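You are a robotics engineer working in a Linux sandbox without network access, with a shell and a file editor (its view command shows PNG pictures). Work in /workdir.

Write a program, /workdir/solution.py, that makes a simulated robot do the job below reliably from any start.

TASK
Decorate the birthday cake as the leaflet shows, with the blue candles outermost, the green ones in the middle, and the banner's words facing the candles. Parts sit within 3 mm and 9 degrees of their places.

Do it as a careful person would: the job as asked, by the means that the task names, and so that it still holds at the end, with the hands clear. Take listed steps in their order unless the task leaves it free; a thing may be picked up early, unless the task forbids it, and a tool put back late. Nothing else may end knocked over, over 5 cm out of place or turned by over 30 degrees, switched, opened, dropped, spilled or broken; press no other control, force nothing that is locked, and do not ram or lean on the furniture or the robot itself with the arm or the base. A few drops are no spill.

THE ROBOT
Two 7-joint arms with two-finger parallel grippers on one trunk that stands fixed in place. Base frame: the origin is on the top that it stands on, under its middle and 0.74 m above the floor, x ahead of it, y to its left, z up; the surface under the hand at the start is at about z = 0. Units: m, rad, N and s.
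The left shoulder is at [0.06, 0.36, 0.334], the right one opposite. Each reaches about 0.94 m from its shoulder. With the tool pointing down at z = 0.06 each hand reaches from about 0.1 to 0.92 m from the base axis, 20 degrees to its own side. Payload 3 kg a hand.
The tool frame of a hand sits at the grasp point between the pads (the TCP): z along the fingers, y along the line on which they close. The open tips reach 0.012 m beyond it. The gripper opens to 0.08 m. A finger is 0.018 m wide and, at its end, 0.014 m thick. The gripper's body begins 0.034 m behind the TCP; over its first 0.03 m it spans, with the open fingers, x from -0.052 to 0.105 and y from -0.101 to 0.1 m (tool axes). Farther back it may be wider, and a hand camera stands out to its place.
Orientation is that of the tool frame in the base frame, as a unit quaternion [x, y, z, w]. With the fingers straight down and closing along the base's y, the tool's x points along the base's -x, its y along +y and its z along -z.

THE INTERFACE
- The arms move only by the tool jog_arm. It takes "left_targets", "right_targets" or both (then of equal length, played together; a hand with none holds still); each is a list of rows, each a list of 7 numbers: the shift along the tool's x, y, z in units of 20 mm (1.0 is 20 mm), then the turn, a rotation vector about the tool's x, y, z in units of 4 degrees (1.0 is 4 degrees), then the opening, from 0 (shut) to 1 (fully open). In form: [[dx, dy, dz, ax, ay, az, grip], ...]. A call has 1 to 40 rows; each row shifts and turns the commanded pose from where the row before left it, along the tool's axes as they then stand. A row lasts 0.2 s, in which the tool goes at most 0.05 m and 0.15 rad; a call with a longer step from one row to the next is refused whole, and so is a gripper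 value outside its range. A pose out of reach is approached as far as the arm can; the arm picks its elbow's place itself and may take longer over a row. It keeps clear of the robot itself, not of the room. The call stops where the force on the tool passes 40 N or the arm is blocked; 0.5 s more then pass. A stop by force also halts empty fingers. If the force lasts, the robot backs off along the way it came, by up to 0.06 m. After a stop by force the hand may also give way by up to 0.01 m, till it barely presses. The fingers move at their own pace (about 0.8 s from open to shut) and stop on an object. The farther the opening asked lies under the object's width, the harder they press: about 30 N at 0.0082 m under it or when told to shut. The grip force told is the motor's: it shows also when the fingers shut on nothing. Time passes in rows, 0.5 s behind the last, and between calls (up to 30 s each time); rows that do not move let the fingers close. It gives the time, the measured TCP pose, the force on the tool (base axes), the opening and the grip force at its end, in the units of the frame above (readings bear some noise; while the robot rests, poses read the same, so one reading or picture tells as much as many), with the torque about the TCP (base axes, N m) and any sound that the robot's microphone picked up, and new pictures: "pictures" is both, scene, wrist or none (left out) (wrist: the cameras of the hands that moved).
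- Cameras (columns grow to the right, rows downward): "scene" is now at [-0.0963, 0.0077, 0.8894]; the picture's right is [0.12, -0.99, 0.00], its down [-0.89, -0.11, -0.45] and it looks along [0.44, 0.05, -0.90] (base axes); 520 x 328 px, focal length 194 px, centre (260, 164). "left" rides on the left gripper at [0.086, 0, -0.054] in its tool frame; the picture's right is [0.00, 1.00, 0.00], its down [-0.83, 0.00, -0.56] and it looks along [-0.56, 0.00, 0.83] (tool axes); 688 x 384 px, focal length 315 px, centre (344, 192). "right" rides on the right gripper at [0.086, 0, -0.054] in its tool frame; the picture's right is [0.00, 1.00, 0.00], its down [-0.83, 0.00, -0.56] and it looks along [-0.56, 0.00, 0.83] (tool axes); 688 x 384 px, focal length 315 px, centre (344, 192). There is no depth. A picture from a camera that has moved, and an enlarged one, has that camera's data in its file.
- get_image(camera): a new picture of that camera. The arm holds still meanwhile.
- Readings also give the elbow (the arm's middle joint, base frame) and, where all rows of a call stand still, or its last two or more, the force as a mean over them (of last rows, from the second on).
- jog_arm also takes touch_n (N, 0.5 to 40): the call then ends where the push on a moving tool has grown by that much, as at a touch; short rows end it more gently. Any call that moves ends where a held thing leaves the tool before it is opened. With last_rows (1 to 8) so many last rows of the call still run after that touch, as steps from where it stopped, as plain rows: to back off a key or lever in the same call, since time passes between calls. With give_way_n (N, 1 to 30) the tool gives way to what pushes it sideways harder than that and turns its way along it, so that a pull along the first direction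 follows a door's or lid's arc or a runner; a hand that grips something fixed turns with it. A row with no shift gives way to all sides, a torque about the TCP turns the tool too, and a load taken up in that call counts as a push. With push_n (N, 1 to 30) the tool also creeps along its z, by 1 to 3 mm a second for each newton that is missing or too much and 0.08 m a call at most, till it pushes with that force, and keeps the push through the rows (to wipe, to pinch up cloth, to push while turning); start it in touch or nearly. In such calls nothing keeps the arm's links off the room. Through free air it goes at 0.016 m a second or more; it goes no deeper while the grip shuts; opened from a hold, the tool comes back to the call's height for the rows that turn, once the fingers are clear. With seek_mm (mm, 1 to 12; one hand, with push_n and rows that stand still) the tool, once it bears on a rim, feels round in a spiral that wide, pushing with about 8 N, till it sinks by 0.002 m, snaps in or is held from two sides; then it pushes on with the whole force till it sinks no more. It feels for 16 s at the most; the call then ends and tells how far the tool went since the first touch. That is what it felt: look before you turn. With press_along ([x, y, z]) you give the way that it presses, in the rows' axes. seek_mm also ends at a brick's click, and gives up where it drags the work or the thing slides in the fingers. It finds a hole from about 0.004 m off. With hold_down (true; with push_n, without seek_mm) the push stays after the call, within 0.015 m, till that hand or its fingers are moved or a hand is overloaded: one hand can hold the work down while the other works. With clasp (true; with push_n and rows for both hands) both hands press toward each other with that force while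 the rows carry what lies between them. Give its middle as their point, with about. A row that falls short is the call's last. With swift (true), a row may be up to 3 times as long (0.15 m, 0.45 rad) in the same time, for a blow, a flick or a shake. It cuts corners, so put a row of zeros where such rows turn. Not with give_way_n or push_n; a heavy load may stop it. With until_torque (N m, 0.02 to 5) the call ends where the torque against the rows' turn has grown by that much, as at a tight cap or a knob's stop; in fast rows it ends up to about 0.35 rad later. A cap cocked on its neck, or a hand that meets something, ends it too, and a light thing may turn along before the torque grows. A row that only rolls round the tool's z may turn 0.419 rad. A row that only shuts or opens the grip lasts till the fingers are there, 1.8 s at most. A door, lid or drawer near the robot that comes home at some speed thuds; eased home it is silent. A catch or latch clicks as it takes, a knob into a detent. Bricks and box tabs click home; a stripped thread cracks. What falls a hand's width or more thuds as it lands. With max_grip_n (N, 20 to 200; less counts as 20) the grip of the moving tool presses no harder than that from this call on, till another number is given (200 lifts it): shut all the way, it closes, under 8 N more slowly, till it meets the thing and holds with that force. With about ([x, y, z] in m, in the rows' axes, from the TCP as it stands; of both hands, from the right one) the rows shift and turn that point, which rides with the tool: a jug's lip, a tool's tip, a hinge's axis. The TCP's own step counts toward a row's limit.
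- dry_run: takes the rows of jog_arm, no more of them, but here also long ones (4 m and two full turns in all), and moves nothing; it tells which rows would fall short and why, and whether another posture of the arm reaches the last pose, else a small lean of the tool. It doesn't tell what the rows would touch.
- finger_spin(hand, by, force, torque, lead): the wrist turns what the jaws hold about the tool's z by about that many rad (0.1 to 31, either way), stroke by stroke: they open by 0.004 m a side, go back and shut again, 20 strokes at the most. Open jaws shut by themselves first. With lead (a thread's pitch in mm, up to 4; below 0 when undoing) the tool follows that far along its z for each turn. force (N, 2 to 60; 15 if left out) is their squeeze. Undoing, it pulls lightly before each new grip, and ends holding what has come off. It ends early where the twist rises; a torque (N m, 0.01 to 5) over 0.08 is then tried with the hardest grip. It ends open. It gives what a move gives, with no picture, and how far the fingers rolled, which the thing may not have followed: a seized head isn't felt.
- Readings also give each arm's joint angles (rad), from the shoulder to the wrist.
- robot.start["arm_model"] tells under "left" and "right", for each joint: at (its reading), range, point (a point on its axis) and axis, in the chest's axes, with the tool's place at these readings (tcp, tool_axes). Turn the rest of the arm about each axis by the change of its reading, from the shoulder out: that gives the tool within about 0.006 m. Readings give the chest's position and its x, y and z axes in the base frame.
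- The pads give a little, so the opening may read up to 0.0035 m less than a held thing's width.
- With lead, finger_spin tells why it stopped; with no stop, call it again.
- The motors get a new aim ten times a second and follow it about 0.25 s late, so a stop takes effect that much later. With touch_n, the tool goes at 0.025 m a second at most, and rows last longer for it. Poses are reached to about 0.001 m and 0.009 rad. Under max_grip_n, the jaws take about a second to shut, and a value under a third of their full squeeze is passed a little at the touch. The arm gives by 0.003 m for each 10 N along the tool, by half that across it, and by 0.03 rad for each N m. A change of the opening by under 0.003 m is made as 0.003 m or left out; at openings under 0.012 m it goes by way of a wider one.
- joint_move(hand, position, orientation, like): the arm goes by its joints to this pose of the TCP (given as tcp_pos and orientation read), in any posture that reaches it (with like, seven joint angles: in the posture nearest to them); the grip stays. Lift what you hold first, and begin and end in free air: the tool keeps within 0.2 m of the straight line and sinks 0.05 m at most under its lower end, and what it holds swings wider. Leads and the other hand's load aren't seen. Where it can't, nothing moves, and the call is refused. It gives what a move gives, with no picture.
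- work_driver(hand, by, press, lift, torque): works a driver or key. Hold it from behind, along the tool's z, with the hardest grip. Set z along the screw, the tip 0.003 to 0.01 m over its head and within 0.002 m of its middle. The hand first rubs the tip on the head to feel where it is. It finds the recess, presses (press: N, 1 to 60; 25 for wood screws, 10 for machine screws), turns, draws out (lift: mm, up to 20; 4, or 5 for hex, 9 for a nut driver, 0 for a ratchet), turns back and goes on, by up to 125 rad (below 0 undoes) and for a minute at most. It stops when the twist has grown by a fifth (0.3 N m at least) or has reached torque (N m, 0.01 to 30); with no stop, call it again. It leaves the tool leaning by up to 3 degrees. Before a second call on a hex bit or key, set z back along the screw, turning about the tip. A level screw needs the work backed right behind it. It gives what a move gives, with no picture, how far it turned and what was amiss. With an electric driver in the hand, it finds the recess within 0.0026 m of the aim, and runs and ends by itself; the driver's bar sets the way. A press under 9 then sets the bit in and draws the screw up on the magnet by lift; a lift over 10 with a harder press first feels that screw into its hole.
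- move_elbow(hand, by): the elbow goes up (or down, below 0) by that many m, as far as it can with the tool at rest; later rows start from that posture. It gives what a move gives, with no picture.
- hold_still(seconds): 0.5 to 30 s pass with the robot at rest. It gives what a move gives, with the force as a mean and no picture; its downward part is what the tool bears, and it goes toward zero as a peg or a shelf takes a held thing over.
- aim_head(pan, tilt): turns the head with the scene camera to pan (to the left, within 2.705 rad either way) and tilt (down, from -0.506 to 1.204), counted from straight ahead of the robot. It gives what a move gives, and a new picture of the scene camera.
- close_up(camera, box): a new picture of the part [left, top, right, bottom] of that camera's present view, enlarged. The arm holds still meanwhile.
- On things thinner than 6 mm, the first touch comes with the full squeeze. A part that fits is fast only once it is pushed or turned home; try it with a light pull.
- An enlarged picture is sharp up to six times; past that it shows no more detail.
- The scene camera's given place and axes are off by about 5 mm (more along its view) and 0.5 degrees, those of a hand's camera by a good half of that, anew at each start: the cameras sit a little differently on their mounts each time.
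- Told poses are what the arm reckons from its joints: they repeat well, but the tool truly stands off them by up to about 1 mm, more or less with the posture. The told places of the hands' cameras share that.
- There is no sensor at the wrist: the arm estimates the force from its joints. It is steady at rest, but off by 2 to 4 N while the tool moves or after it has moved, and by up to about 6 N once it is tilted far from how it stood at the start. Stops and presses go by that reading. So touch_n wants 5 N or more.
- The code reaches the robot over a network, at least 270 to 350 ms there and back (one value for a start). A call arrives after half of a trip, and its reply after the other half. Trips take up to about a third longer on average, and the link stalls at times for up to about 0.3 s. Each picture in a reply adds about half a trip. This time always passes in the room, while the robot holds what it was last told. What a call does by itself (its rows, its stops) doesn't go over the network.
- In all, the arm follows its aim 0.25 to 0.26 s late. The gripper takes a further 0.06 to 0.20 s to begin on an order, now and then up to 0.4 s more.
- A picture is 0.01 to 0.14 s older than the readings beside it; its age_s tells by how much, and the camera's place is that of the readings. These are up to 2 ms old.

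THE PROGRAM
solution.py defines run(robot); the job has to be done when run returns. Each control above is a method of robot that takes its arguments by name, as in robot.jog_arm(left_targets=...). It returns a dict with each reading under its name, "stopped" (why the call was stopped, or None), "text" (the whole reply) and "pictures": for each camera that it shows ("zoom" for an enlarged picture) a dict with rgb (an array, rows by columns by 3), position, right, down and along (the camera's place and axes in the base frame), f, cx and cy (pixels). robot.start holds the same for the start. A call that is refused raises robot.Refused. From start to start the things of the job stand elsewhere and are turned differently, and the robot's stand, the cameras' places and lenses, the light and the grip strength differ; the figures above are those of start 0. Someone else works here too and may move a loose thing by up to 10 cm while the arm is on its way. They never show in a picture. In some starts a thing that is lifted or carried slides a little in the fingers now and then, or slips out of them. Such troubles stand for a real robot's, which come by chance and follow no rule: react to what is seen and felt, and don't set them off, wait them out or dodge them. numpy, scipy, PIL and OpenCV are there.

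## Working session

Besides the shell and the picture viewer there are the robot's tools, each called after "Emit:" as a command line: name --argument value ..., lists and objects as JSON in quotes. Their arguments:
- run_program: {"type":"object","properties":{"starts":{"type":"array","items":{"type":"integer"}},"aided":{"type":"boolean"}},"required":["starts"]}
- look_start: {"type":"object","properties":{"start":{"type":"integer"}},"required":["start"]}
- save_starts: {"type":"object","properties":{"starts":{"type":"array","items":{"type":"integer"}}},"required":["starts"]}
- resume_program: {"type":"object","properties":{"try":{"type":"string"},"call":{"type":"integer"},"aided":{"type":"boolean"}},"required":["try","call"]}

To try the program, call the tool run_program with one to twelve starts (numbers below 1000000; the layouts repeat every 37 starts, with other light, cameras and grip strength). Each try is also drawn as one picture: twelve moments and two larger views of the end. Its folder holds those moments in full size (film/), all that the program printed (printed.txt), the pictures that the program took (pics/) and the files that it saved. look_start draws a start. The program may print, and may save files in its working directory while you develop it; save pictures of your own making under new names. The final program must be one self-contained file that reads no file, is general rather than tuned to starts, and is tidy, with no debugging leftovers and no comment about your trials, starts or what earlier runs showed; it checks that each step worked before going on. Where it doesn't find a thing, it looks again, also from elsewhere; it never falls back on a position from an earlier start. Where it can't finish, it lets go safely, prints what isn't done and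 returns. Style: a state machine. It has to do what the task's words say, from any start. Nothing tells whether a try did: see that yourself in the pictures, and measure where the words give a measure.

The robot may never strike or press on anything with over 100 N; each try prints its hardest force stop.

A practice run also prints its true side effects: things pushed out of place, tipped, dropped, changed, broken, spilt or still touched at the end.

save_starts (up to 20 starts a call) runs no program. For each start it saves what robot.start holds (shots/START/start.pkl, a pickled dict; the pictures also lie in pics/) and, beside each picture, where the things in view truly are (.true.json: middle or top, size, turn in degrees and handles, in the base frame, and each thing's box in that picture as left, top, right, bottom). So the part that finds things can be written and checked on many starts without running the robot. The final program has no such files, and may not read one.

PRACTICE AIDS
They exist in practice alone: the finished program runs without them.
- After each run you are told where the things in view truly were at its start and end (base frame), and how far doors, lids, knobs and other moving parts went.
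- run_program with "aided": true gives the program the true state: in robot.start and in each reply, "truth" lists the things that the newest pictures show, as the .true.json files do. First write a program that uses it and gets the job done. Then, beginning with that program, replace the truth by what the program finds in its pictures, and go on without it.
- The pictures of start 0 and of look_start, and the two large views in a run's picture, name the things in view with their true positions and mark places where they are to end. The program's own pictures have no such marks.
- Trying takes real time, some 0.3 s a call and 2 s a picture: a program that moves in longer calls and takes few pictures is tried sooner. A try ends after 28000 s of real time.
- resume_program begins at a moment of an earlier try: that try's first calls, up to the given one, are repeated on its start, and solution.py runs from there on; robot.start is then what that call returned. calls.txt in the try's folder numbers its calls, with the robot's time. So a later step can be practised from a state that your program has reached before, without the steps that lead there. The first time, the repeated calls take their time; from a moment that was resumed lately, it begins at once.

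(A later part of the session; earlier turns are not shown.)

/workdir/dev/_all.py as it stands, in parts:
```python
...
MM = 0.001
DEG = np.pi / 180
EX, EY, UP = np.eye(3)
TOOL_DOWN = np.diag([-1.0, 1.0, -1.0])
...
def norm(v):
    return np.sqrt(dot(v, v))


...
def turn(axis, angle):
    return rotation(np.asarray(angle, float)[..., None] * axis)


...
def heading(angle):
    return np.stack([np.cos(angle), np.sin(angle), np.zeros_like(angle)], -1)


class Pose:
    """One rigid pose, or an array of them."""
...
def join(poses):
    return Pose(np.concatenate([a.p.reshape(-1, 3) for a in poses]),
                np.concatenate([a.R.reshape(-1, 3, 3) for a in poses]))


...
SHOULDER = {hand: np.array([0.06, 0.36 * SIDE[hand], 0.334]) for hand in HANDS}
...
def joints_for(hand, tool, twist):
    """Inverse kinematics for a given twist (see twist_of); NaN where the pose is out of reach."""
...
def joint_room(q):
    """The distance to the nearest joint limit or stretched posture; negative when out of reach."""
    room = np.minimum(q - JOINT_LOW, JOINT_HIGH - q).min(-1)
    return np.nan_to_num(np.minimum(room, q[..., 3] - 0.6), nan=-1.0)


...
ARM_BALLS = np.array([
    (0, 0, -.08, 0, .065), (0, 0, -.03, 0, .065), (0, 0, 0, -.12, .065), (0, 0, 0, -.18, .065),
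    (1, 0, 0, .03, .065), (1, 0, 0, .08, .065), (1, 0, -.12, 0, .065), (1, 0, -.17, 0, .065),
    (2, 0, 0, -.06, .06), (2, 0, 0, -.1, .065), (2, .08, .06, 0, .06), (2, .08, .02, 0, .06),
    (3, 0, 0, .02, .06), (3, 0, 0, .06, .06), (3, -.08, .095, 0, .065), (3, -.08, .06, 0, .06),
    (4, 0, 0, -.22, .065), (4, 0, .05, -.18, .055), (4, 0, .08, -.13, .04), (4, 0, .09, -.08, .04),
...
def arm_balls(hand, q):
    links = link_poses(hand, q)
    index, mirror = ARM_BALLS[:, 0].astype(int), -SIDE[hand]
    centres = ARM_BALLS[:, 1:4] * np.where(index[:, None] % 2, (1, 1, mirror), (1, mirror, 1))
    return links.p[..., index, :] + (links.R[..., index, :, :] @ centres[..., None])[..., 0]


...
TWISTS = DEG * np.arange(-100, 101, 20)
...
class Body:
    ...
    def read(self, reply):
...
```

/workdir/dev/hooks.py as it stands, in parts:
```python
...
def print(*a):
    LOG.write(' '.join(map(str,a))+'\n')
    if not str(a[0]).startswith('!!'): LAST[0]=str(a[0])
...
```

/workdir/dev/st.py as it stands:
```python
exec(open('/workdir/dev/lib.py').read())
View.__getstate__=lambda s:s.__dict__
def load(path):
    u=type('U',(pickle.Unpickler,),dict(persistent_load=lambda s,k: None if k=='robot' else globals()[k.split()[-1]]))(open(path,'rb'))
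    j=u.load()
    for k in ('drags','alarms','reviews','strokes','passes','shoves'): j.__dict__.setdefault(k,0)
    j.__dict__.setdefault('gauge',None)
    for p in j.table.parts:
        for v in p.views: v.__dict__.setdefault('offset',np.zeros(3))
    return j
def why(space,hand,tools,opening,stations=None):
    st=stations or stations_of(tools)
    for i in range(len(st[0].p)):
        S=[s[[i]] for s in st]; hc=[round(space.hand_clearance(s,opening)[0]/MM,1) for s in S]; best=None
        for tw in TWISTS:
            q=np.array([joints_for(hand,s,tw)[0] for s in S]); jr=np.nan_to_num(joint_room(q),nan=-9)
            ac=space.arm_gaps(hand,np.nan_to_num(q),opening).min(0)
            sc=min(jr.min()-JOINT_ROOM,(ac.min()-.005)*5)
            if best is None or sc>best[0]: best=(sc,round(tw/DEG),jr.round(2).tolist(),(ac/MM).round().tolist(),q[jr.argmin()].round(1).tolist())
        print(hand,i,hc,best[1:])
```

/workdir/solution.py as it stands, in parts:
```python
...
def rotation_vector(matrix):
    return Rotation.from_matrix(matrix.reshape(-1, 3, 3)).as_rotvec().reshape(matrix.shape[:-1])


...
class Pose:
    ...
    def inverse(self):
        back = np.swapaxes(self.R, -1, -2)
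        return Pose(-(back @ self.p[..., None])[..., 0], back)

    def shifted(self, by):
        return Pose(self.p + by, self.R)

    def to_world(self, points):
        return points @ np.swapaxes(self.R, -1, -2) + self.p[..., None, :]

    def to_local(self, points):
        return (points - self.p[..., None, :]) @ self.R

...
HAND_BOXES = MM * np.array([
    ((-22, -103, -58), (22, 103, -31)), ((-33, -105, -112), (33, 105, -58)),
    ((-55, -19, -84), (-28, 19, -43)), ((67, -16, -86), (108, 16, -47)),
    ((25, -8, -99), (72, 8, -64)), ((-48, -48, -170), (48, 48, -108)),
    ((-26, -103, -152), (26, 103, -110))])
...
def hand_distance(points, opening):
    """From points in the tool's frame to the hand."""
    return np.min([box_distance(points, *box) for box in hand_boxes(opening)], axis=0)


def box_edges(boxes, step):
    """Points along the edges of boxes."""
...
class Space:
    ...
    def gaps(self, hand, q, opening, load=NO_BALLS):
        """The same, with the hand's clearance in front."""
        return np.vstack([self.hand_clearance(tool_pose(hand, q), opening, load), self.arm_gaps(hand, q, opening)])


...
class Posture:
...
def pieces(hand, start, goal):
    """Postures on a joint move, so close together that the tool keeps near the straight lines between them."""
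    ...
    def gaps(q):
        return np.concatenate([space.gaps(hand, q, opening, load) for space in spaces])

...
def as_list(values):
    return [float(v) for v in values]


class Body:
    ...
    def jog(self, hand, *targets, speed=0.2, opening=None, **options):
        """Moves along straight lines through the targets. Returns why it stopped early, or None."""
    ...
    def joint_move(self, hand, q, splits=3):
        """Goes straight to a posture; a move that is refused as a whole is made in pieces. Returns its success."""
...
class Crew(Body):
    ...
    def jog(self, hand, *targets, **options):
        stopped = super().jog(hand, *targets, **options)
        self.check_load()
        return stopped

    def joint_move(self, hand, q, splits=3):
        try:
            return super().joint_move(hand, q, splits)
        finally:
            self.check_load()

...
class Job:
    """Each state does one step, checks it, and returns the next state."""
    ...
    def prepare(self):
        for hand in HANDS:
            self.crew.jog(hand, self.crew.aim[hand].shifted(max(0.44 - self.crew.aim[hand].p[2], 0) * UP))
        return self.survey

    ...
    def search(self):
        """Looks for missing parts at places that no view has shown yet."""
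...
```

```bash
cd /workdir; cat runs/021_start41/printed.txt | head -24; python - <<'E'
exec(open('/workdir/dev/st.py').read())
B=33*DEG; base=SHOULDER['right']*(1,1,0)
qr=np.array([0.539,-0.585,-0.682,1.799,0.023,1.499,-0.021])
rb=arm_balls('right',qr)
for z,yaw,r in ((.1,-17,.204),(.15,-17,.212),(.1,123,.152),(.1,163,.156),(.15,163,.128),(.15,123,.116),(.15,-57,.168)):
    tool=Pose(base+r*heading(B)+z*UP,turn(UP,(yaw+90)*DEG)@TOOL_DOWN)
    print(z,yaw,r,'cam dir',tool.x.round(2))
    for tw in TWISTS:
        q=joints_for('left',join([tool]),tw)
        if joint_room(q)[0]>0:
            lb=arm_balls('left',q)[0]; g=norm(lb[:,None]-rb)-ARM_BALLS[:,4,None]-ARM_BALLS[:,4]
            i,k=np.unravel_index(g.argmin(),g.shape)
            print('   ',round(tw/DEG),q[0].round(2),'gap',round(g.min()/MM),i,k)
E
```

```text
side [ 0.53 -0.59  0.58]
True
[-0.942 -0.288  0.459  1.794 -0.021  1.306  0.016]
  z0.1 yaw-17 row0 r=0.260 uld meet the other arm 0.049 ball5 gap=64 near=0.176@0.19
  z0.1 yaw0 row0 r=0.260  meet the robot's body 0.109 ball5 gap=53 near=0.157@0.21
  z0.1 yaw-57 row16 r=0.196  meet the robot's body 0.005 ball3 gap=23 near=0.089@0.19
  z0.1 yaw33 row-1 r=0.260  meet the robot's body 0.04 ball5 gap=48 near=0.155@0.21
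  z0.1 yaw123 row18 r=0.188 uld meet the other arm 0.007 ball5 gap=23 near=0.133@0.18
  z0.1 yaw163 row17 r=0.192 uld meet the other arm 0.004 ball5 gap=13 near=0.116@0.21
  z0.15 yaw-17 row0 r=0.260 uld meet the other arm 0.03 ball5 gap=48 near=0.176@0.24
  z0.15 yaw0 row0 r=0.260  meet the robot's body 0.099 ball5 gap=26 near=0.157@0.26
  z0.15 yaw-57 row17 r=0.192 uld meet the other arm 0.005 ball5 gap=1 near=0.086@0.24
  z0.15 yaw33 row-1 r=0.260  meet the robot's body 0.04 ball5 gap=18 near=0.155@0.26
  z0.15 yaw123 row15 r=0.200 uld meet the other arm 0.004 ball5 gap=8 near=0.145@0.23
  z0.15 yaw163 row17 r=0.192 uld meet the other arm 0.006 ball5 gap=-18 near=0.116@0.26
back [ 0.48 -0.49  0.64]
True
[ 0.539 -0.585 -0.682  1.799  0.023  1.499 -0.021]
  z0.1 yaw-17 row14 r=0.204 uld meet the other arm 0.004 ball3 gap=60 near=0.125@0.19
  z0.1 yaw0 row0 r=0.260  meet the robot's body 0.109 ball2 gap=92 near=0.157@0.21
  z0.1 yaw-57 row16 r=0.196  meet the robot's body 0.005 ball3 gap=23 near=0.089@0.19
  z0.1 yaw33 row-1 r=0.260  meet the robot's body 0.04 ball2 gap=90 near=0.155@0.21
  z0.1 yaw123 row27 r=0.152  meet the robot's body 0.005 ball3 gap=32 near=0.097@0.18
  z0.1 yaw163 row26 r=0.156  meet the robot's body 0.004 ball2 gap=22 near=0.087@0.21
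0.1 -17 0.204 cam dir [-0.29 -0.96  0.  ]
    -100 [ 0.28  1.2   1.25  1.8  -1.25  1.19 -3.05] gap 87 23 4
    -80 [ 0.38  0.98  1.06  1.82 -1.03  1.01 -3.13] gap 87 23 4
    -60 [ 0.53  0.81  0.84  1.85 -0.79  0.86 -3.24] gap 86 21 5
    -40 [ 0.74  0.68  0.6   1.87 -0.54  0.76 -3.37] gap 70 21 5
    -20 [ 1.    0.6   0.31  1.89 -0.27  0.7  -3.54] gap 51 21 5
    80 [ 2.21  0.98 -1.06  1.82  1.03  1.01  1.98] gap -20 21 5
    100 [ 2.31  1.2  -1.25  1.8   1.25  1.19  1.91] gap -33 19 5
0.15 -17 0.212 cam dir [-0.29 -0.96  0.  ]
    -100 [ 0.23  1.15  1.34  1.82 -1.2   1.26 -3.07] gap 96 24 4
    -80 [ 0.31  0.93  1.16  1.84 -0.98  1.08 -3.15] gap 95 24 4
    -60 [ 0.44  0.75  0.95  1.86 -0.75  0.94 -3.26] gap 90 21 5
    -40 [ 0.64  0.6   0.7   1.88 -0.51  0.84 -3.4 ] gap 74 21 5
    -20 [ 0.93  0.51  0.38  1.9  -0.26  0.78 -3.56] gap 56 21 5
    80 [ 2.26  0.93 -1.16  1.84  0.98  1.08  1.99] gap -13 21 5
    100 [ 2.34  1.15 -1.34  1.82  1.2   1.26  1.91] gap -16 21 5
0.1 123 0.152 cam dir [0.84 0.54 0.  ]
    -100 [ 0.4   1.23  1.25  1.73 -1.26  1.22 -0.55] gap 36 23 4
    -80 [ 0.5   1.01  1.05  1.75 -1.03  1.04 -0.62] gap 36 23 4
    -60 [ 0.64  0.84  0.83  1.77 -0.79  0.89 -0.73] gap 36 23 4
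    -40 [ 0.84  0.72  0.58  1.8  -0.54  0.79 -0.87] gap 28 21 5
    -20 [ 1.09  0.64  0.3   1.81 -0.27  0.73 -1.02] gap 10 21 5
    0 [ 1.37  0.61 -0.    1.82 -0.    0.71 -1.19] gap -10 21 5
    20 [ 1.65  0.64 -0.3   1.81  0.27  0.73 -1.36] gap -29 21 5
    40 [ 1.9   0.72 -0.58  1.8   0.54  0.79 -1.52] gap -46 21 5
    60 [ 2.1   0.84 -0.83  1.77  0.79  0.89 -1.65] gap -57 21 5
    80 [ 2.25  1.01 -1.05  1.75  1.03  1.04 -1.76] gap -64 21 5
    100 [ 2.35  1.23 -1.25  1.73  1.26  1.22 -1.83] gap -67 21 5
0.1 163 0.156 cam dir [0.29 0.96 0.  ]
    -100 [ 0.39  1.22  1.25  1.73 -1.26  1.21  0.14] gap 40 23 4
    -80 [ 0.49  1.01  1.05  1.75 -1.03  1.03  0.07] gap 40 23 4
    -60 [ 0.64  0.84  0.83  1.78 -0.79  0.89 -0.04] gap 40 23 4
    -40 [ 0.84  0.71  0.58  1.8  -0.54  0.79 -0.17] gap 31 21 5
    -20 [ 1.09  0.64  0.3   1.82 -0.27  0.73 -0.33] gap 13 21 5
    0 [ 1.37  0.61 -0.    1.83 -0.    0.71 -0.5 ] gap -7 21 5
    20 [ 1.65  0.64 -0.3   1.82  0.27  0.73 -0.67] gap -26 21 5
    40 [ 1.9   0.71 -0.58  1.8   0.54  0.79 -0.83] gap -42 21 5
    60 [ 2.1   0.84 -0.83  1.78  0.79  0.89 -0.96] gap -54 21 5
    80 [ 2.25  1.01 -1.05  1.75  1.03  1.03 -1.07] gap -61 21 5
    100 [ 2.35  1.22 -1.25  1.73  1.26  1.21 -1.14] gap -64 21 5
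0.15 163 0.128 cam dir [0.29 0.96 0.  ]
    -100 [ 0.43  1.2   1.33  1.69 -1.21  1.3   0.16] gap 13 24 4
    -80 [ 0.51  0.98  1.13  1.71 -0.99  1.13  0.08] gap 13 24 4
    -60 [ 0.64  0.81  0.92  1.73 -0.75  0.99 -0.02] gap 13 24 4
    -40 [ 0.83  0.67  0.66  1.76 -0.51  0.89 -0.15] gap 6 21 5
    -20 [ 1.09  0.58  0.35  1.77 -0.26  0.83 -0.3 ] gap -11 21 5
    0 [ 1.41  0.55 -0.    1.78 -0.    0.81 -0.46] gap -29 21 5
    20 [ 1.72  0.58 -0.35  1.77  0.26  0.83 -0.62] gap -47 21 5
    40 [ 1.98  0.67 -0.66  1.76  0.51  0.89 -0.77] gap -64 21 5
    60 [ 2.18  0.81 -0.92  1.73  0.75  0.99 -0.9 ] gap -76 21 5
    80 [ 2.31  0.98 -1.13  1.71  0.99  1.13 -1.  ] gap -84 21 5
    100 [ 2.39  1.2  -1.33  1.69  1.21  1.3  -1.08] gap -87 21 5
0.15 123 0.116 cam dir [0.84 0.54 0.  ]
    -100 [ 0.46  1.2   1.33  1.67 -1.22  1.31 -0.53] gap 2 24 4
    -80 [ 0.54  0.99  1.13  1.69 -0.99  1.14 -0.61] gap 1 24 4
    -60 [ 0.67  0.82  0.91  1.71 -0.75  1.   -0.71] gap 1 24 4
    -40 [ 0.86  0.68  0.65  1.73 -0.51  0.9  -0.84] gap -4 21 5
    -20 [ 1.12  0.59  0.35  1.75 -0.26  0.84 -0.98] gap -20 21 5
    0 [ 1.42  0.56 -0.    1.76 -0.    0.82 -1.14] gap -38 21 5
    20 [ 1.73  0.59 -0.35  1.75  0.26  0.84 -1.3 ] gap -56 21 5
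    40 [ 1.99  0.68 -0.65  1.73  0.51  0.9  -1.45] gap -72 21 5
    60 [ 2.18  0.82 -0.91  1.71  0.75  1.   -1.57] gap -84 21 5
    80 [ 2.31  0.99 -1.13  1.69  0.99  1.14 -1.68] gap -92 21 5
    100 [ 2.39  1.2  -1.33  1.67  1.22  1.31 -1.75] gap -94 21 5
0.15 -57 0.168 cam dir [-0.84 -0.54  0.  ]
    0 [ 1.35  0.51 -0.    1.85 -0.    0.79  1.93] gap 2 21 5
    20 [ 1.69  0.54 -0.37  1.84  0.26  0.81  1.76] gap -17 21 5
    40 [ 1.96  0.63 -0.68  1.82  0.51  0.87  1.61] gap -33 21 5
    60 [ 2.16  0.77 -0.93  1.8   0.75  0.97  1.48] gap -44 21 5
    80 [ 2.29  0.96 -1.15  1.78  0.98  1.11  1.37] gap -52 21 5
    100 [ 2.37  1.17 -1.33  1.76  1.21  1.28  1.29] gap -55 21 5
```

```bash
cd /workdir; cat > dev/probe4.py <<'E'

import re
def run(robot):
    job=Job(robot); crew=job.crew; job.prepare()
    def rows_to(start,targets):
        poses=[start]+targets
        return [as_list([*s.p/.02,*rotation_vector(s.R)/(4*DEG),.3]) for s in (a.inverse()@b for a,b in zip(poses,poses[1:]))]
    B=33*DEG; base=SHOULDER['right']*(1,1,0)
    crew.jog('left',opening=.024)
    def go(h,q): return all(crew.joint_move(h,p) for p in pieces(h,crew.q[h],q))
    go('right',np.array([B,-.6,-.7,1.8,0,1.5,0]))
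    crew.jog('left',Pose((.35,.1,.45),TOOL_DOWN))
    def R(yaw): return turn(UP,(yaw+90)*DEG)@TOOL_DOWN
    print(go('left',joints_for('left',join([Pose((.3,-.15,.33),R(-17))]),-60*DEG)[0]),crew.q['left'].round(2))
    for yaw in (-5,-15,-25,-40):
        for z in (.10,.11,.12,.13,.14,.16,.18,.2,.24):
            line=[Pose(base+r*heading(B)+z*UP,R(yaw)) for r in np.arange(.205,.11,-.0025)]
            rep=robot.dry_run(left_targets=rows_to(crew.aim['left'],line))
            t=rep['text'].split('\n')[0]; m=re.search(r'\(row (\d+): (.*?); short by ([\d.]+)',t)
            if m:
                i=int(m[1])-1; tool=line[i].shifted(float(m[3])*heading(B))
                balls=arm_balls('right',crew.q['right']); gaps=hand_distance(tool.to_local(balls),.024)-ARM_BALLS[:,4]
                s=''
                for b in (0,3):
                    pts=tool.to_world(box_edges(HAND_BOXES[[b]],.01)); rr=norm((pts-base)[:,:2]); s+=f' {rr.min():.3f}@{pts[:,2].min():.3f}'
                print(f"y{yaw} z{z} r={norm((tool.p-base)[:2]):.3f} {m[2][-9:]} b{gaps.argmin()} g={gaps.min()/MM:.0f}{s}")
            else: print('  ',z,yaw,t[:50])
E
cat src/*.py dev/probe4.py > solution.py; python -m py_compile solution.py
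```

```text
(no output)
```

Emit:
run_program --starts '[41]'

```text
start 41: the program ran to its end; ended at 29 s after 42 calls; force stops 0; side effects: none; picture: runs/022_start41/film.png
truly, at the start (base frame, m): birthday cake middle [0.261, -0.261, 0.047], turned 0.0 degrees; sugar rose middle [0.489, -0.146, 0.021], turned 14.0 degrees; sugar rose middle [0.406, -0.099, 0.02], turned -21.0 degrees; sugar rose middle [0.501, -0.237, 0.021], turned 34.0 degrees; candle holder middle [0.333, -0.08, 0.012], turned -7.0 degrees; candle holder middle [0.399, -0.365, 0.008], turned -136.0 degrees; candle holder middle [0.312, 0.217, 0.012], turned 170.0 degrees; candle holder middle [0.514, 0.117, 0.013], turned 97.0 degrees; blue candle middle [0.26, -0.539, 0.043], turned -96.0 degrees; green candle middle [0.267, -0.479, 0.043], turned -96.0 degrees; yellow candle middle [0.254, -0.599, 0.043], turned -96.0 degrees; striped banner post middle [0.356, -0.473, 0.081], turned -96.0 degrees; striped banner post middle [0.339, -0.623, 0.081], turned -96.0 degrees; birthday banner middle [0.306, -0.544, 0.038], turned -96.0 degrees; gold star middle [0.353, -0.521, 0.048], turned -96.0 degrees; gold star middle [0.347, -0.577, 0.048], turned -96.0 degrees
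truly, at the end (base frame, m): birthday cake middle [0.261, -0.261, 0.047], turned 0.0 degrees; sugar rose middle [0.489, -0.146, 0.021], turned 14.0 degrees; sugar rose middle [0.406, -0.099, 0.02], turned -21.0 degrees; sugar rose middle [0.501, -0.237, 0.021], turned 34.0 degrees; candle holder middle [0.312, 0.217, 0.012], turned 170.0 degrees; candle holder middle [0.514, 0.117, 0.013], turned 97.0 degrees; striped banner post middle [0.356, -0.473, 0.081], turned -96.0 degrees; striped banner post middle [0.339, -0.623, 0.081], turned -96.0 degrees; birthday banner middle [0.306, -0.544, 0.038], turned -96.0 degrees; gold star middle [0.353, -0.521, 0.048], turned -96.0 degrees; gold star middle [0.347, -0.577, 0.048], turned -96.0 degrees; rose stand middle [0.357, 0.055, 0.015], turned -90.0 degrees; cake leaflet middle [0.625, -0.265, 0.133], turned -88.0 degrees
True [-0.19  0.97  1.72  1.94 -0.97  1.49 -3.24]
y-5 z0.1 r=0.181 ot's body b2 g=22 0.098@0.131 0.127@0.147
y-5 z0.11 r=0.179 ot's body b2 g=20 0.096@0.141 0.125@0.157
y-5 z0.12 r=0.140 other arm b2 g=-11 0.065@0.151 0.095@0.167
y-5 z0.13 r=0.139 other arm b2 g=-12 0.064@0.161 0.094@0.177
y-5 z0.14 r=0.137 other arm b2 g=-13 0.063@0.171 0.092@0.187
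y-5 z0.16 r=0.131 other arm b4 g=-23 0.059@0.191 0.088@0.207
y-5 z0.18 r=0.146 other arm b4 g=-15 0.069@0.211 0.099@0.227
y-5 z0.2 r=0.153 other arm b4 g=-11 0.074@0.231 0.105@0.247
y-5 z0.24 r=0.157 other arm b4 g=-11 0.078@0.271 0.108@0.287
y-15 z0.1 r=0.166 ot's body b2 g=26 0.102@0.131 0.097@0.147
y-15 z0.11 r=0.163 ot's body b2 g=23 0.099@0.141 0.094@0.157
y-15 z0.12 r=0.136 other arm b2 g=3 0.079@0.151 0.075@0.167
y-15 z0.13 r=0.137 other arm b2 g=4 0.080@0.161 0.076@0.177
y-15 z0.14 r=0.140 other arm b5 g=3 0.082@0.171 0.078@0.187
y-15 z0.16 r=0.140 other arm b5 g=-8 0.082@0.191 0.078@0.207
y-15 z0.18 r=0.140 other arm b5 g=-11 0.082@0.211 0.078@0.227
y-15 z0.2 r=0.147 other arm b5 g=-6 0.088@0.231 0.083@0.247
y-15 z0.24 r=0.162 other arm b5 g=4 0.099@0.271 0.094@0.287
y-25 z0.1 r=0.182 ot's body b3 g=28 0.133@0.131 0.093@0.147
y-25 z0.11 r=0.151 other arm b3 g=3 0.107@0.141 0.067@0.157
y-25 z0.12 r=0.154 other arm b2 g=5 0.109@0.151 0.069@0.167
y-25 z0.13 r=0.155 other arm b2 g=5 0.109@0.161 0.070@0.177
y-25 z0.14 r=0.156 other arm b2 g=6 0.111@0.171 0.071@0.187
y-25 z0.16 r=0.155 other arm b2 g=6 0.110@0.191 0.071@0.207
y-25 z0.18 r=0.149 other arm b2 g=2 0.104@0.211 0.066@0.227
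y-25 z0.2 r=0.152 other arm b5 g=5 0.107@0.231 0.068@0.247
y-25 z0.24 r=0.171 other arm b1 g=9 0.123@0.271 0.084@0.287
y-40 z0.1 r=0.198 ot's body b3 g=27 0.167@0.131 0.092@0.147
y-40 z0.11 r=0.174 other arm b3 g=3 0.144@0.141 0.068@0.157
y-40 z0.12 r=0.174 other arm b2 g=3 0.144@0.151 0.068@0.167
y-40 z0.13 r=0.173 other arm b2 g=2 0.143@0.161 0.067@0.177
y-40 z0.14 r=0.172 other arm b2 g=2 0.143@0.171 0.067@0.187
y-40 z0.16 r=0.169 other arm b2 g=-2 0.140@0.191 0.063@0.207
y-40 z0.18 r=0.162 other arm b2 g=-7 0.133@0.211 0.057@0.227
y-40 z0.2 r=0.156 other arm b2 g=-4 0.128@0.231 0.051@0.247
y-40 z0.24 r=0.180 other arm b1 g=10 0.150@0.271 0.074@0.287
```

```bash
cd /workdir; cat runs/022_start41/printed.txt; cat dev/dry.py dev/dd.sh dev/t_seats.py
```

```text
True [-0.19  0.97  1.72  1.94 -0.97  1.49 -3.24]
y-5 z0.1 r=0.181 ot's body b2 g=22 0.098@0.131 0.127@0.147
y-5 z0.11 r=0.179 ot's body b2 g=20 0.096@0.141 0.125@0.157
y-5 z0.12 r=0.140 other arm b2 g=-11 0.065@0.151 0.095@0.167
y-5 z0.13 r=0.139 other arm b2 g=-12 0.064@0.161 0.094@0.177
y-5 z0.14 r=0.137 other arm b2 g=-13 0.063@0.171 0.092@0.187
y-5 z0.16 r=0.131 other arm b4 g=-23 0.059@0.191 0.088@0.207
y-5 z0.18 r=0.146 other arm b4 g=-15 0.069@0.211 0.099@0.227
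y-5 z0.2 r=0.153 other arm b4 g=-11 0.074@0.231 0.105@0.247
y-5 z0.24 r=0.157 other arm b4 g=-11 0.078@0.271 0.108@0.287
y-15 z0.1 r=0.166 ot's body b2 g=26 0.102@0.131 0.097@0.147
y-15 z0.11 r=0.163 ot's body b2 g=23 0.099@0.141 0.094@0.157
y-15 z0.12 r=0.136 other arm b2 g=3 0.079@0.151 0.075@0.167
y-15 z0.13 r=0.137 other arm b2 g=4 0.080@0.161 0.076@0.177
y-15 z0.14 r=0.140 other arm b5 g=3 0.082@0.171 0.078@0.187
y-15 z0.16 r=0.140 other arm b5 g=-8 0.082@0.191 0.078@0.207
y-15 z0.18 r=0.140 other arm b5 g=-11 0.082@0.211 0.078@0.227
y-15 z0.2 r=0.147 other arm b5 g=-6 0.088@0.231 0.083@0.247
y-15 z0.24 r=0.162 other arm b5 g=4 0.099@0.271 0.094@0.287
y-25 z0.1 r=0.182 ot's body b3 g=28 0.133@0.131 0.093@0.147
y-25 z0.11 r=0.151 other arm b3 g=3 0.107@0.141 0.067@0.157
y-25 z0.12 r=0.154 other arm b2 g=5 0.109@0.151 0.069@0.167
y-25 z0.13 r=0.155 other arm b2 g=5 0.109@0.161 0.070@0.177
y-25 z0.14 r=0.156 other arm b2 g=6 0.111@0.171 0.071@0.187
y-25 z0.16 r=0.155 other arm b2 g=6 0.110@0.191 0.071@0.207
y-25 z0.18 r=0.149 other arm b2 g=2 0.104@0.211 0.066@0.227
y-25 z0.2 r=0.152 other arm b5 g=5 0.107@0.231 0.068@0.247
y-25 z0.24 r=0.171 other arm b1 g=9 0.123@0.271 0.084@0.287
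y-40 z0.1 r=0.198 ot's body b3 g=27 0.167@0.131 0.092@0.147
y-40 z0.11 r=0.174 other arm b3 g=3 0.144@0.141 0.068@0.157
y-40 z0.12 r=0.174 other arm b2 g=3 0.144@0.151 0.068@0.167
y-40 z0.13 r=0.173 other arm b2 g=2 0.143@0.161 0.067@0.177
y-40 z0.14 r=0.172 other arm b2 g=2 0.143@0.171 0.067@0.187
y-40 z0.16 r=0.169 other arm b2 g=-2 0.140@0.191 0.063@0.207
y-40 z0.18 r=0.162 other arm b2 g=-7 0.133@0.211 0.057@0.227
y-40 z0.2 r=0.156 other arm b2 g=-4 0.128@0.231 0.051@0.247
y-40 z0.24 r=0.180 other arm b1 g=10 0.150@0.271 0.074@0.287
# kinematic dry run of the whole job on made-up layouts: dry.py seed [seed ...]
exec(open('/workdir/dev/st.py').read())
import traceback
TABLES=pickle.load(open('/workdir/dev/tables.pkl','rb'))
def make(seed,touch=0):
    rng=np.random.default_rng(seed); s=seed%100; var=seed//100; D=TABLES[s]
    t=Table(np.random.default_rng(0)); t.cake=Thing(CAKE_SHAPE,Pose(*D['cake'])@Pose(R=turn(UP,np.array(var*np.pi/2))))
    t.stand=Thing(STAND_SHAPE,Pose(*D['stand'])); t.boards=[Thing(RACK_SHAPE if r else BOARD_SHAPE,Pose(*p)) for r,p in D['boards']]
    t.leaflets=[Thing(LEAFLET_SHAPE,Pose(*p)) for p in D['leaflets']]; t.back_wall,t.right_wall=D['walls']
    t.clutter=[Thing(Shape(block((-c[0]/MM,-c[1]/MM,0),c/MM)),Pose(*p)) for c,p in D['clutter']]
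    cols=list(rng.permutation(list(CANDLE_SPOTS.values())))
    t.parts=[Part(k.shape,t.stand.pose@Pose(MM*np.array(at)),k,k.colour or cols.pop(),t.stand) for k,at in STOCK]
    L=list(D['loose'])
    while sum(r for r,_ in L)<3: L.append((True,(np.array([.2,.0,.04]),turn(EY,np.array(2.5)))))
    while len(L)<9: L.append((False,(np.array([.2,.08,.001]),turn(EY,np.array(68*DEG)))))
    for r,p in L:
        k=ROSE if r else HOLDER; pose=Pose(*p); c=pose.at(*k.shape.middle)
        for _ in range(30 if var else 0):
            R=turn(UP,rng.uniform(0,7))@pose.R; new=Pose(c-R@k.shape.middle+rng.normal(size=3)*(.012,.012,0),R); sp=t.space()
            if replace(sp,low=sp.low-UP).distance(new.to_world(k.shape.balls[:,:3])).min()>0 and pose.to_world(k.shape.corners)[:,2].min()<.003: pose=new; break
        t.parts.append(Part(k.shape,pose,k,k.colour))
    return s,t
class Fake:
    class Refused(Exception): pass
    start=pickle.load(open('/workdir/shots/0/start.pkl','rb'))
lean=lambda h: round(np.arctan2(h.tool.z[0],-h.tool.z[2])/DEG) if abs(h.tool.y[1])>.99 else round(angle_between(h.tool.z,-UP)/DEG)+.1
NOTES=[]; J=[None]
def note(*a): NOTES.append(' '.join(map(str,a))); VERB and _p('   ',*a)
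_p=print; VERB=os.environ.get('V'); LASTP=['']
def print(*a): LASTP[0]=str(a[0])
def f_jog(s,hand,*targets,speed=.2,opening=None,**o):
    j=J[0]
    if opening is not None:
        s.grip[hand]=opening; s.opening[hand]=round(opening if opening>0 else (s.load.hold.width if s.holds_part(hand) else j._w)-.0007,4)
    for t in targets:
        line=s.aim[hand].toward(t,np.linspace(0,1,6)); q=joints_for(hand,line,twist_of(hand,s.q[hand]))
        if not (joint_room(q)>0).all(): note('jog out of range',j._state,joint_room(q).min().round(2)); q=np.where(np.isnan(q),s.q[hand],q)
        sp=s.fixed_space([j.part,*j.ignored] if j.part else [])
        if j._state not in('hand_over','prepare'): sp=s.space_beside(OTHER[hand],space=sp)
        c=sp.gaps(hand,q,s.opening[hand]).min()
        if c<-.001 and j._state!='prepare': note('jog clearance',j._state,j.part.kind.name,round(c/MM,1))
        s.q[hand]=q[-1]; s.aim[hand]=s.tool[hand]=t
Body.jog=f_jog
def f_move(s,hand,q,splits=3): s.q[hand]=q; s.aim[hand]=s.tool[hand]=tool_pose(hand,q); J[0]._moves+=1; return True
Body.joint_move=f_move
def f_pic(s,hand,box=None):
    v=View(s.camera(hand),FOCAL_LENGTH,PICTURE_SIZE/2)
    if box is not None:
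        k=688/(box[2]-box[0]); v=View(v.pose,v.f*k,(v.centre-box[:2])*k)
    return v
Body.picture=f_pic
Table.has_moved=lambda *a:False; Table.refit_board=lambda *a:None
def f_fit(shape,pose,freedom,views,rng,count=0):
    seen=[shape.outline(pose,v).lengths.sum() for v in views]; who=sys._getframe(1).f_code.co_name; j=J[0]
    if who=='register' and len(views)>3 or who=='fit_seated' and len(views)>2: note('poor view',who,j._state,j.part.kind.name,np.round(seen),j.reach.hand,round(j.reach.hold.width/MM),lean(j.reach.hold),j.seat.spot)
    if who=='measure_held' and j._fresh:
        j._fresh=False; pose=freedom.apply(pose,rng.normal(size=6)*.5)
    return Fit(pose,np.array([.9*(x>3) for x in seen]),np.array(seen),np.zeros((len(views),2)),0.)
fit_pose=f_fit; colour_share=lambda part,colour,view: float(part.colour==colour)
_grip=Job.grip
def f_grip(s,hand,tool,hold,*a): s._w=hold.width; s._fresh=True; _grip(s,hand,tool,hold,*a)
Job.grip=f_grip; Job.survey=lambda s:s.carry if s.crew.load else s.choose; Job.survey.__name__='survey'
Table.grounded=lambda s,shape,pose,view:pose
def f_search(s):
    s.table.parts.append(s.part); s.part.pose=Table.grounded(s.table,0,s.part.pose,0); return s.choose
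def f_gather(s,hand,view):
    if s._state=='rake':
        p=s._forgot; tip=s.crew.carried().pose.p; d=(tip-p.middle)*(1,1,0); p.pose=p.pose.shifted(.4*d); p.is_stuck=None; s.table.parts.append(p); note('raked',p.kind.name,(p.middle/MM).round()); return
    p=s.part; p.is_stuck=None; p.pose=p.pose.shifted((s.table.ground(p.middle[None])[0]+.0002-p.corners[:,2].min())*UP); p.failures=0; s.table.parts.append(p); note('dragged',p.kind.name,0)
Job.gather=f_gather; _forget=Job.forget
def f_forget(s,p): s._forgot=p; _forget(s,p)
Job.forget=f_forget
f_search.__name__='search'; Job.search=f_search
def skip(n):
    def ed(j):
        t=j.table
        for seat in t.seats[:n]:
            p=t.spare_parts(seat.kind,seat.colour)[0]; p.pose=t.seat_pose(seat,t.marks(seat)); p.base=t.cake; seat.part=p
    return ed
Table.fit_loose=lambda s,k,p,v,r:r[0]
def dry(seed,stop=None,touch=.12,edit=None,upto=20):
    if isinstance(seed,str):
        j=J[0]=load(f"/workdir/runs/{seed.replace('@','/states/')}_choose.pkl"); t=j.table; s=-1; j.crew.robot=Fake(); j._moves=0; j._fresh=False
        upto=min(upto+sum(x.part is not None for x in t.seats),20)
        for x in t.seats+t.parts: x.failures=0
    else:
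        s,t=make(seed,touch); j=J[0]=Job(Fake()); j.table=j.crew.table=t; j._moves=0; j._fresh=False; j._state='prepare'; j.prepare()
        j.hunt=Search(t,t.boards[0].pose.p)
    NOTES.clear(); state=j.choose; T={}; n={}; tr=[]; t00=time.process_time()
    if edit: edit(j)
    while state:
        j._state=name=state.__name__; t0=time.process_time()
        VERB and _p(name,j.seat,(j.reach.hand,round(j.reach.hold.width/MM),round(angle_between(j.reach.hold.tool.z,-UP)/DEG),round(j.reach.cost,1)) if name in('approach','align') else '')
        nxt=j.step(state); T[name]=T.get(name,0)+time.process_time()-t0; n[name]=n.get(name,0)+1
        if nxt==j.recover:
            tr.append(f'{j.seat.kind.name[:8]}{j.seat.spot}:{name}:{LASTP[0]}'); VERB and _p('!!',LASTP[0])
            if stop and stop in LASTP[0]: return j
        state=nxt
        if len(tr)>8 or upto<20 and j.table.seats[upto-1].part: break
    from collections import Counter
    _p(f'seed {seed} lay {s} yaw {t.cake.pose.yaw/DEG:.0f} done {sum(x.part is not None for x in t.seats)} cpu {time.process_time()-t00:.0f} passes {n.get("hand_over",0)} moves {j._moves}',{k:round(v) for k,v in T.items() if v>8})
    for k,c in Counter(tr).items(): _p('    T',c,k)
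    for k,c in list(Counter(x.split('[')[0] if 'poor' in x else ' '.join(x.split()[:-1]) for x in NOTES).items()): _p('    N',c,k,[x for x in NOTES if x.startswith(k)][0][len(k):])
    return j
if __name__=='__main__':
    for a in sys.argv[1:]:
        a,lo,hi=(a.split(':')+['0','20'])[:3] if a.count(':')!=1 else a.split(':')+['20']
        dry(a if '@' in a else int(a),edit=skip(int(lo)),upto=int(hi))
#!/bin/bash
# dd.sh seeds... : two dry runs at a time
cd /workdir; export OMP_NUM_THREADS=1; mkdir -p /tmp/dry; printf '%s\n' "$@" | xargs -P2 -I{} sh -c 'python dev/dry.py {} > /tmp/dry/{}.txt 2>&1'; for s in "$@"; do tail -n 14 /tmp/dry/$s.txt; done
# for each layout and cake yaw: the cheapest direct seating cost of each seat
exec(open('/workdir/dev/dry.py').read().split("if __name__")[0])
for seed in map(int,sys.argv[1:]):
    s,t=make(seed); j=J[0]=Job(Fake()); j.table=j.crew.table=t; out=[]
    for k,seat in enumerate(t.seats):
        sp=j.crew.fixed_space(t.spare_parts(seat.kind,seat.colour))
        r=[x for hand in HANDS for x in seat_reaches(t,sp,hand,seat,seat.kind.holds,seat.kind.drop)[:1]]
        b=min(r,key=lambda x:x.cost,default=None); out.append(f'{b.hand[0]}{b.cost:.1f}' if b else '----')
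        p=t.spare_parts(seat.kind,seat.colour)[0]; p.pose=t.seat_pose(seat,t.marks(seat)); p.base=t.cake; seat.part=p
    _p(f'{seed:3d}',t.cake.pose.p[:2].round(2),f'{t.cake.pose.yaw/DEG:4.0f}',' '.join(out),flush=True)
```

```bash
cd /workdir; cat dev/ed.py; cp -r src /tmp/src_before_shoulder; grep -h "slipped\|left the tool\|no longer there\|has been moved" runs/01[0-8]_*/log.txt | cut -c1-150 | sort | uniq -c | sort -rn | head -20; grep MOVED runs/01[0-8]_*/log.txt | cut -c1-170 | head -40
```

```text
def sub(p,*pairs):
    p='/workdir/src/'+p if '/' not in p else '/workdir/'+p; s=open(p).read()
    for a,b in zip(pairs[::2],pairs[1::2]):
        assert a in s,(p,a); s=s.replace(a,b)
    open(p,'w').write(s)
def between(p,a,b,new):
    p='/workdir/src/'+p if '/' not in p else '/workdir/'+p; s=open(p).read()
    i=s.index(a); j=s.index(b,i) if b else len(s); open(p,'w').write(s[:i]+new+s[j:])
      9 something has been moved
      7 the rose is no longer there
      2 the candle holder is no longer there
      1 !! TROUBLE the rose has slipped out of the fingers
      1     [83] jog right n=8 d=[-23.6   9.2 -75.9] g=0.0 open=0.0 F=[ 0.1 -0.2 -2. ] stopped in row 8 (right hand): the held thing left the tool; the comman
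runs/017_start11/log.txt:    MOVED [181] cake leaflet [647. -34. 133.] -91.0 -> [649. -33. 133.] -91.0
runs/017_start3/log.txt:    MOVED [97] rose stand [357. 355.  15.] -90.0 -> [358. 353.  15.] -91.0
runs/018_start37/log.txt:    MOVED [355] birthday cake [351.  41.  47.] -91.0 -> [361.  45.  47.] -96.0
runs/018_start38/log.txt:    MOVED [272] birthday cake [323. -55.  47.] 92.0 -> [323. -55.  45.] 92.0
runs/018_start39/log.txt:    MOVED [126] cake leaflet [620. -48. 133.] -87.0 -> [642. -36. 133.] -93.0
runs/018_start42/log.txt:    MOVED [505] cake leaflet [ 593. -310.  133.] -82.0 -> [ 596. -307.  133.] -82.0
runs/018_start47/log.txt:    MOVED [409] birthday cake [ 389. -209.   47.] -87.0 -> [ 362. -236.   47.] -85.0
runs/018_start47/log.txt:    MOVED [410] birthday cake [ 362. -236.   47.] -85.0 -> [ 348. -249.   47.] -84.0
runs/018_start52/log.txt:    MOVED [493] birthday cake [ 386. -118.   47.] 179.0 -> [ 402. -124.   47.] -173.0
```

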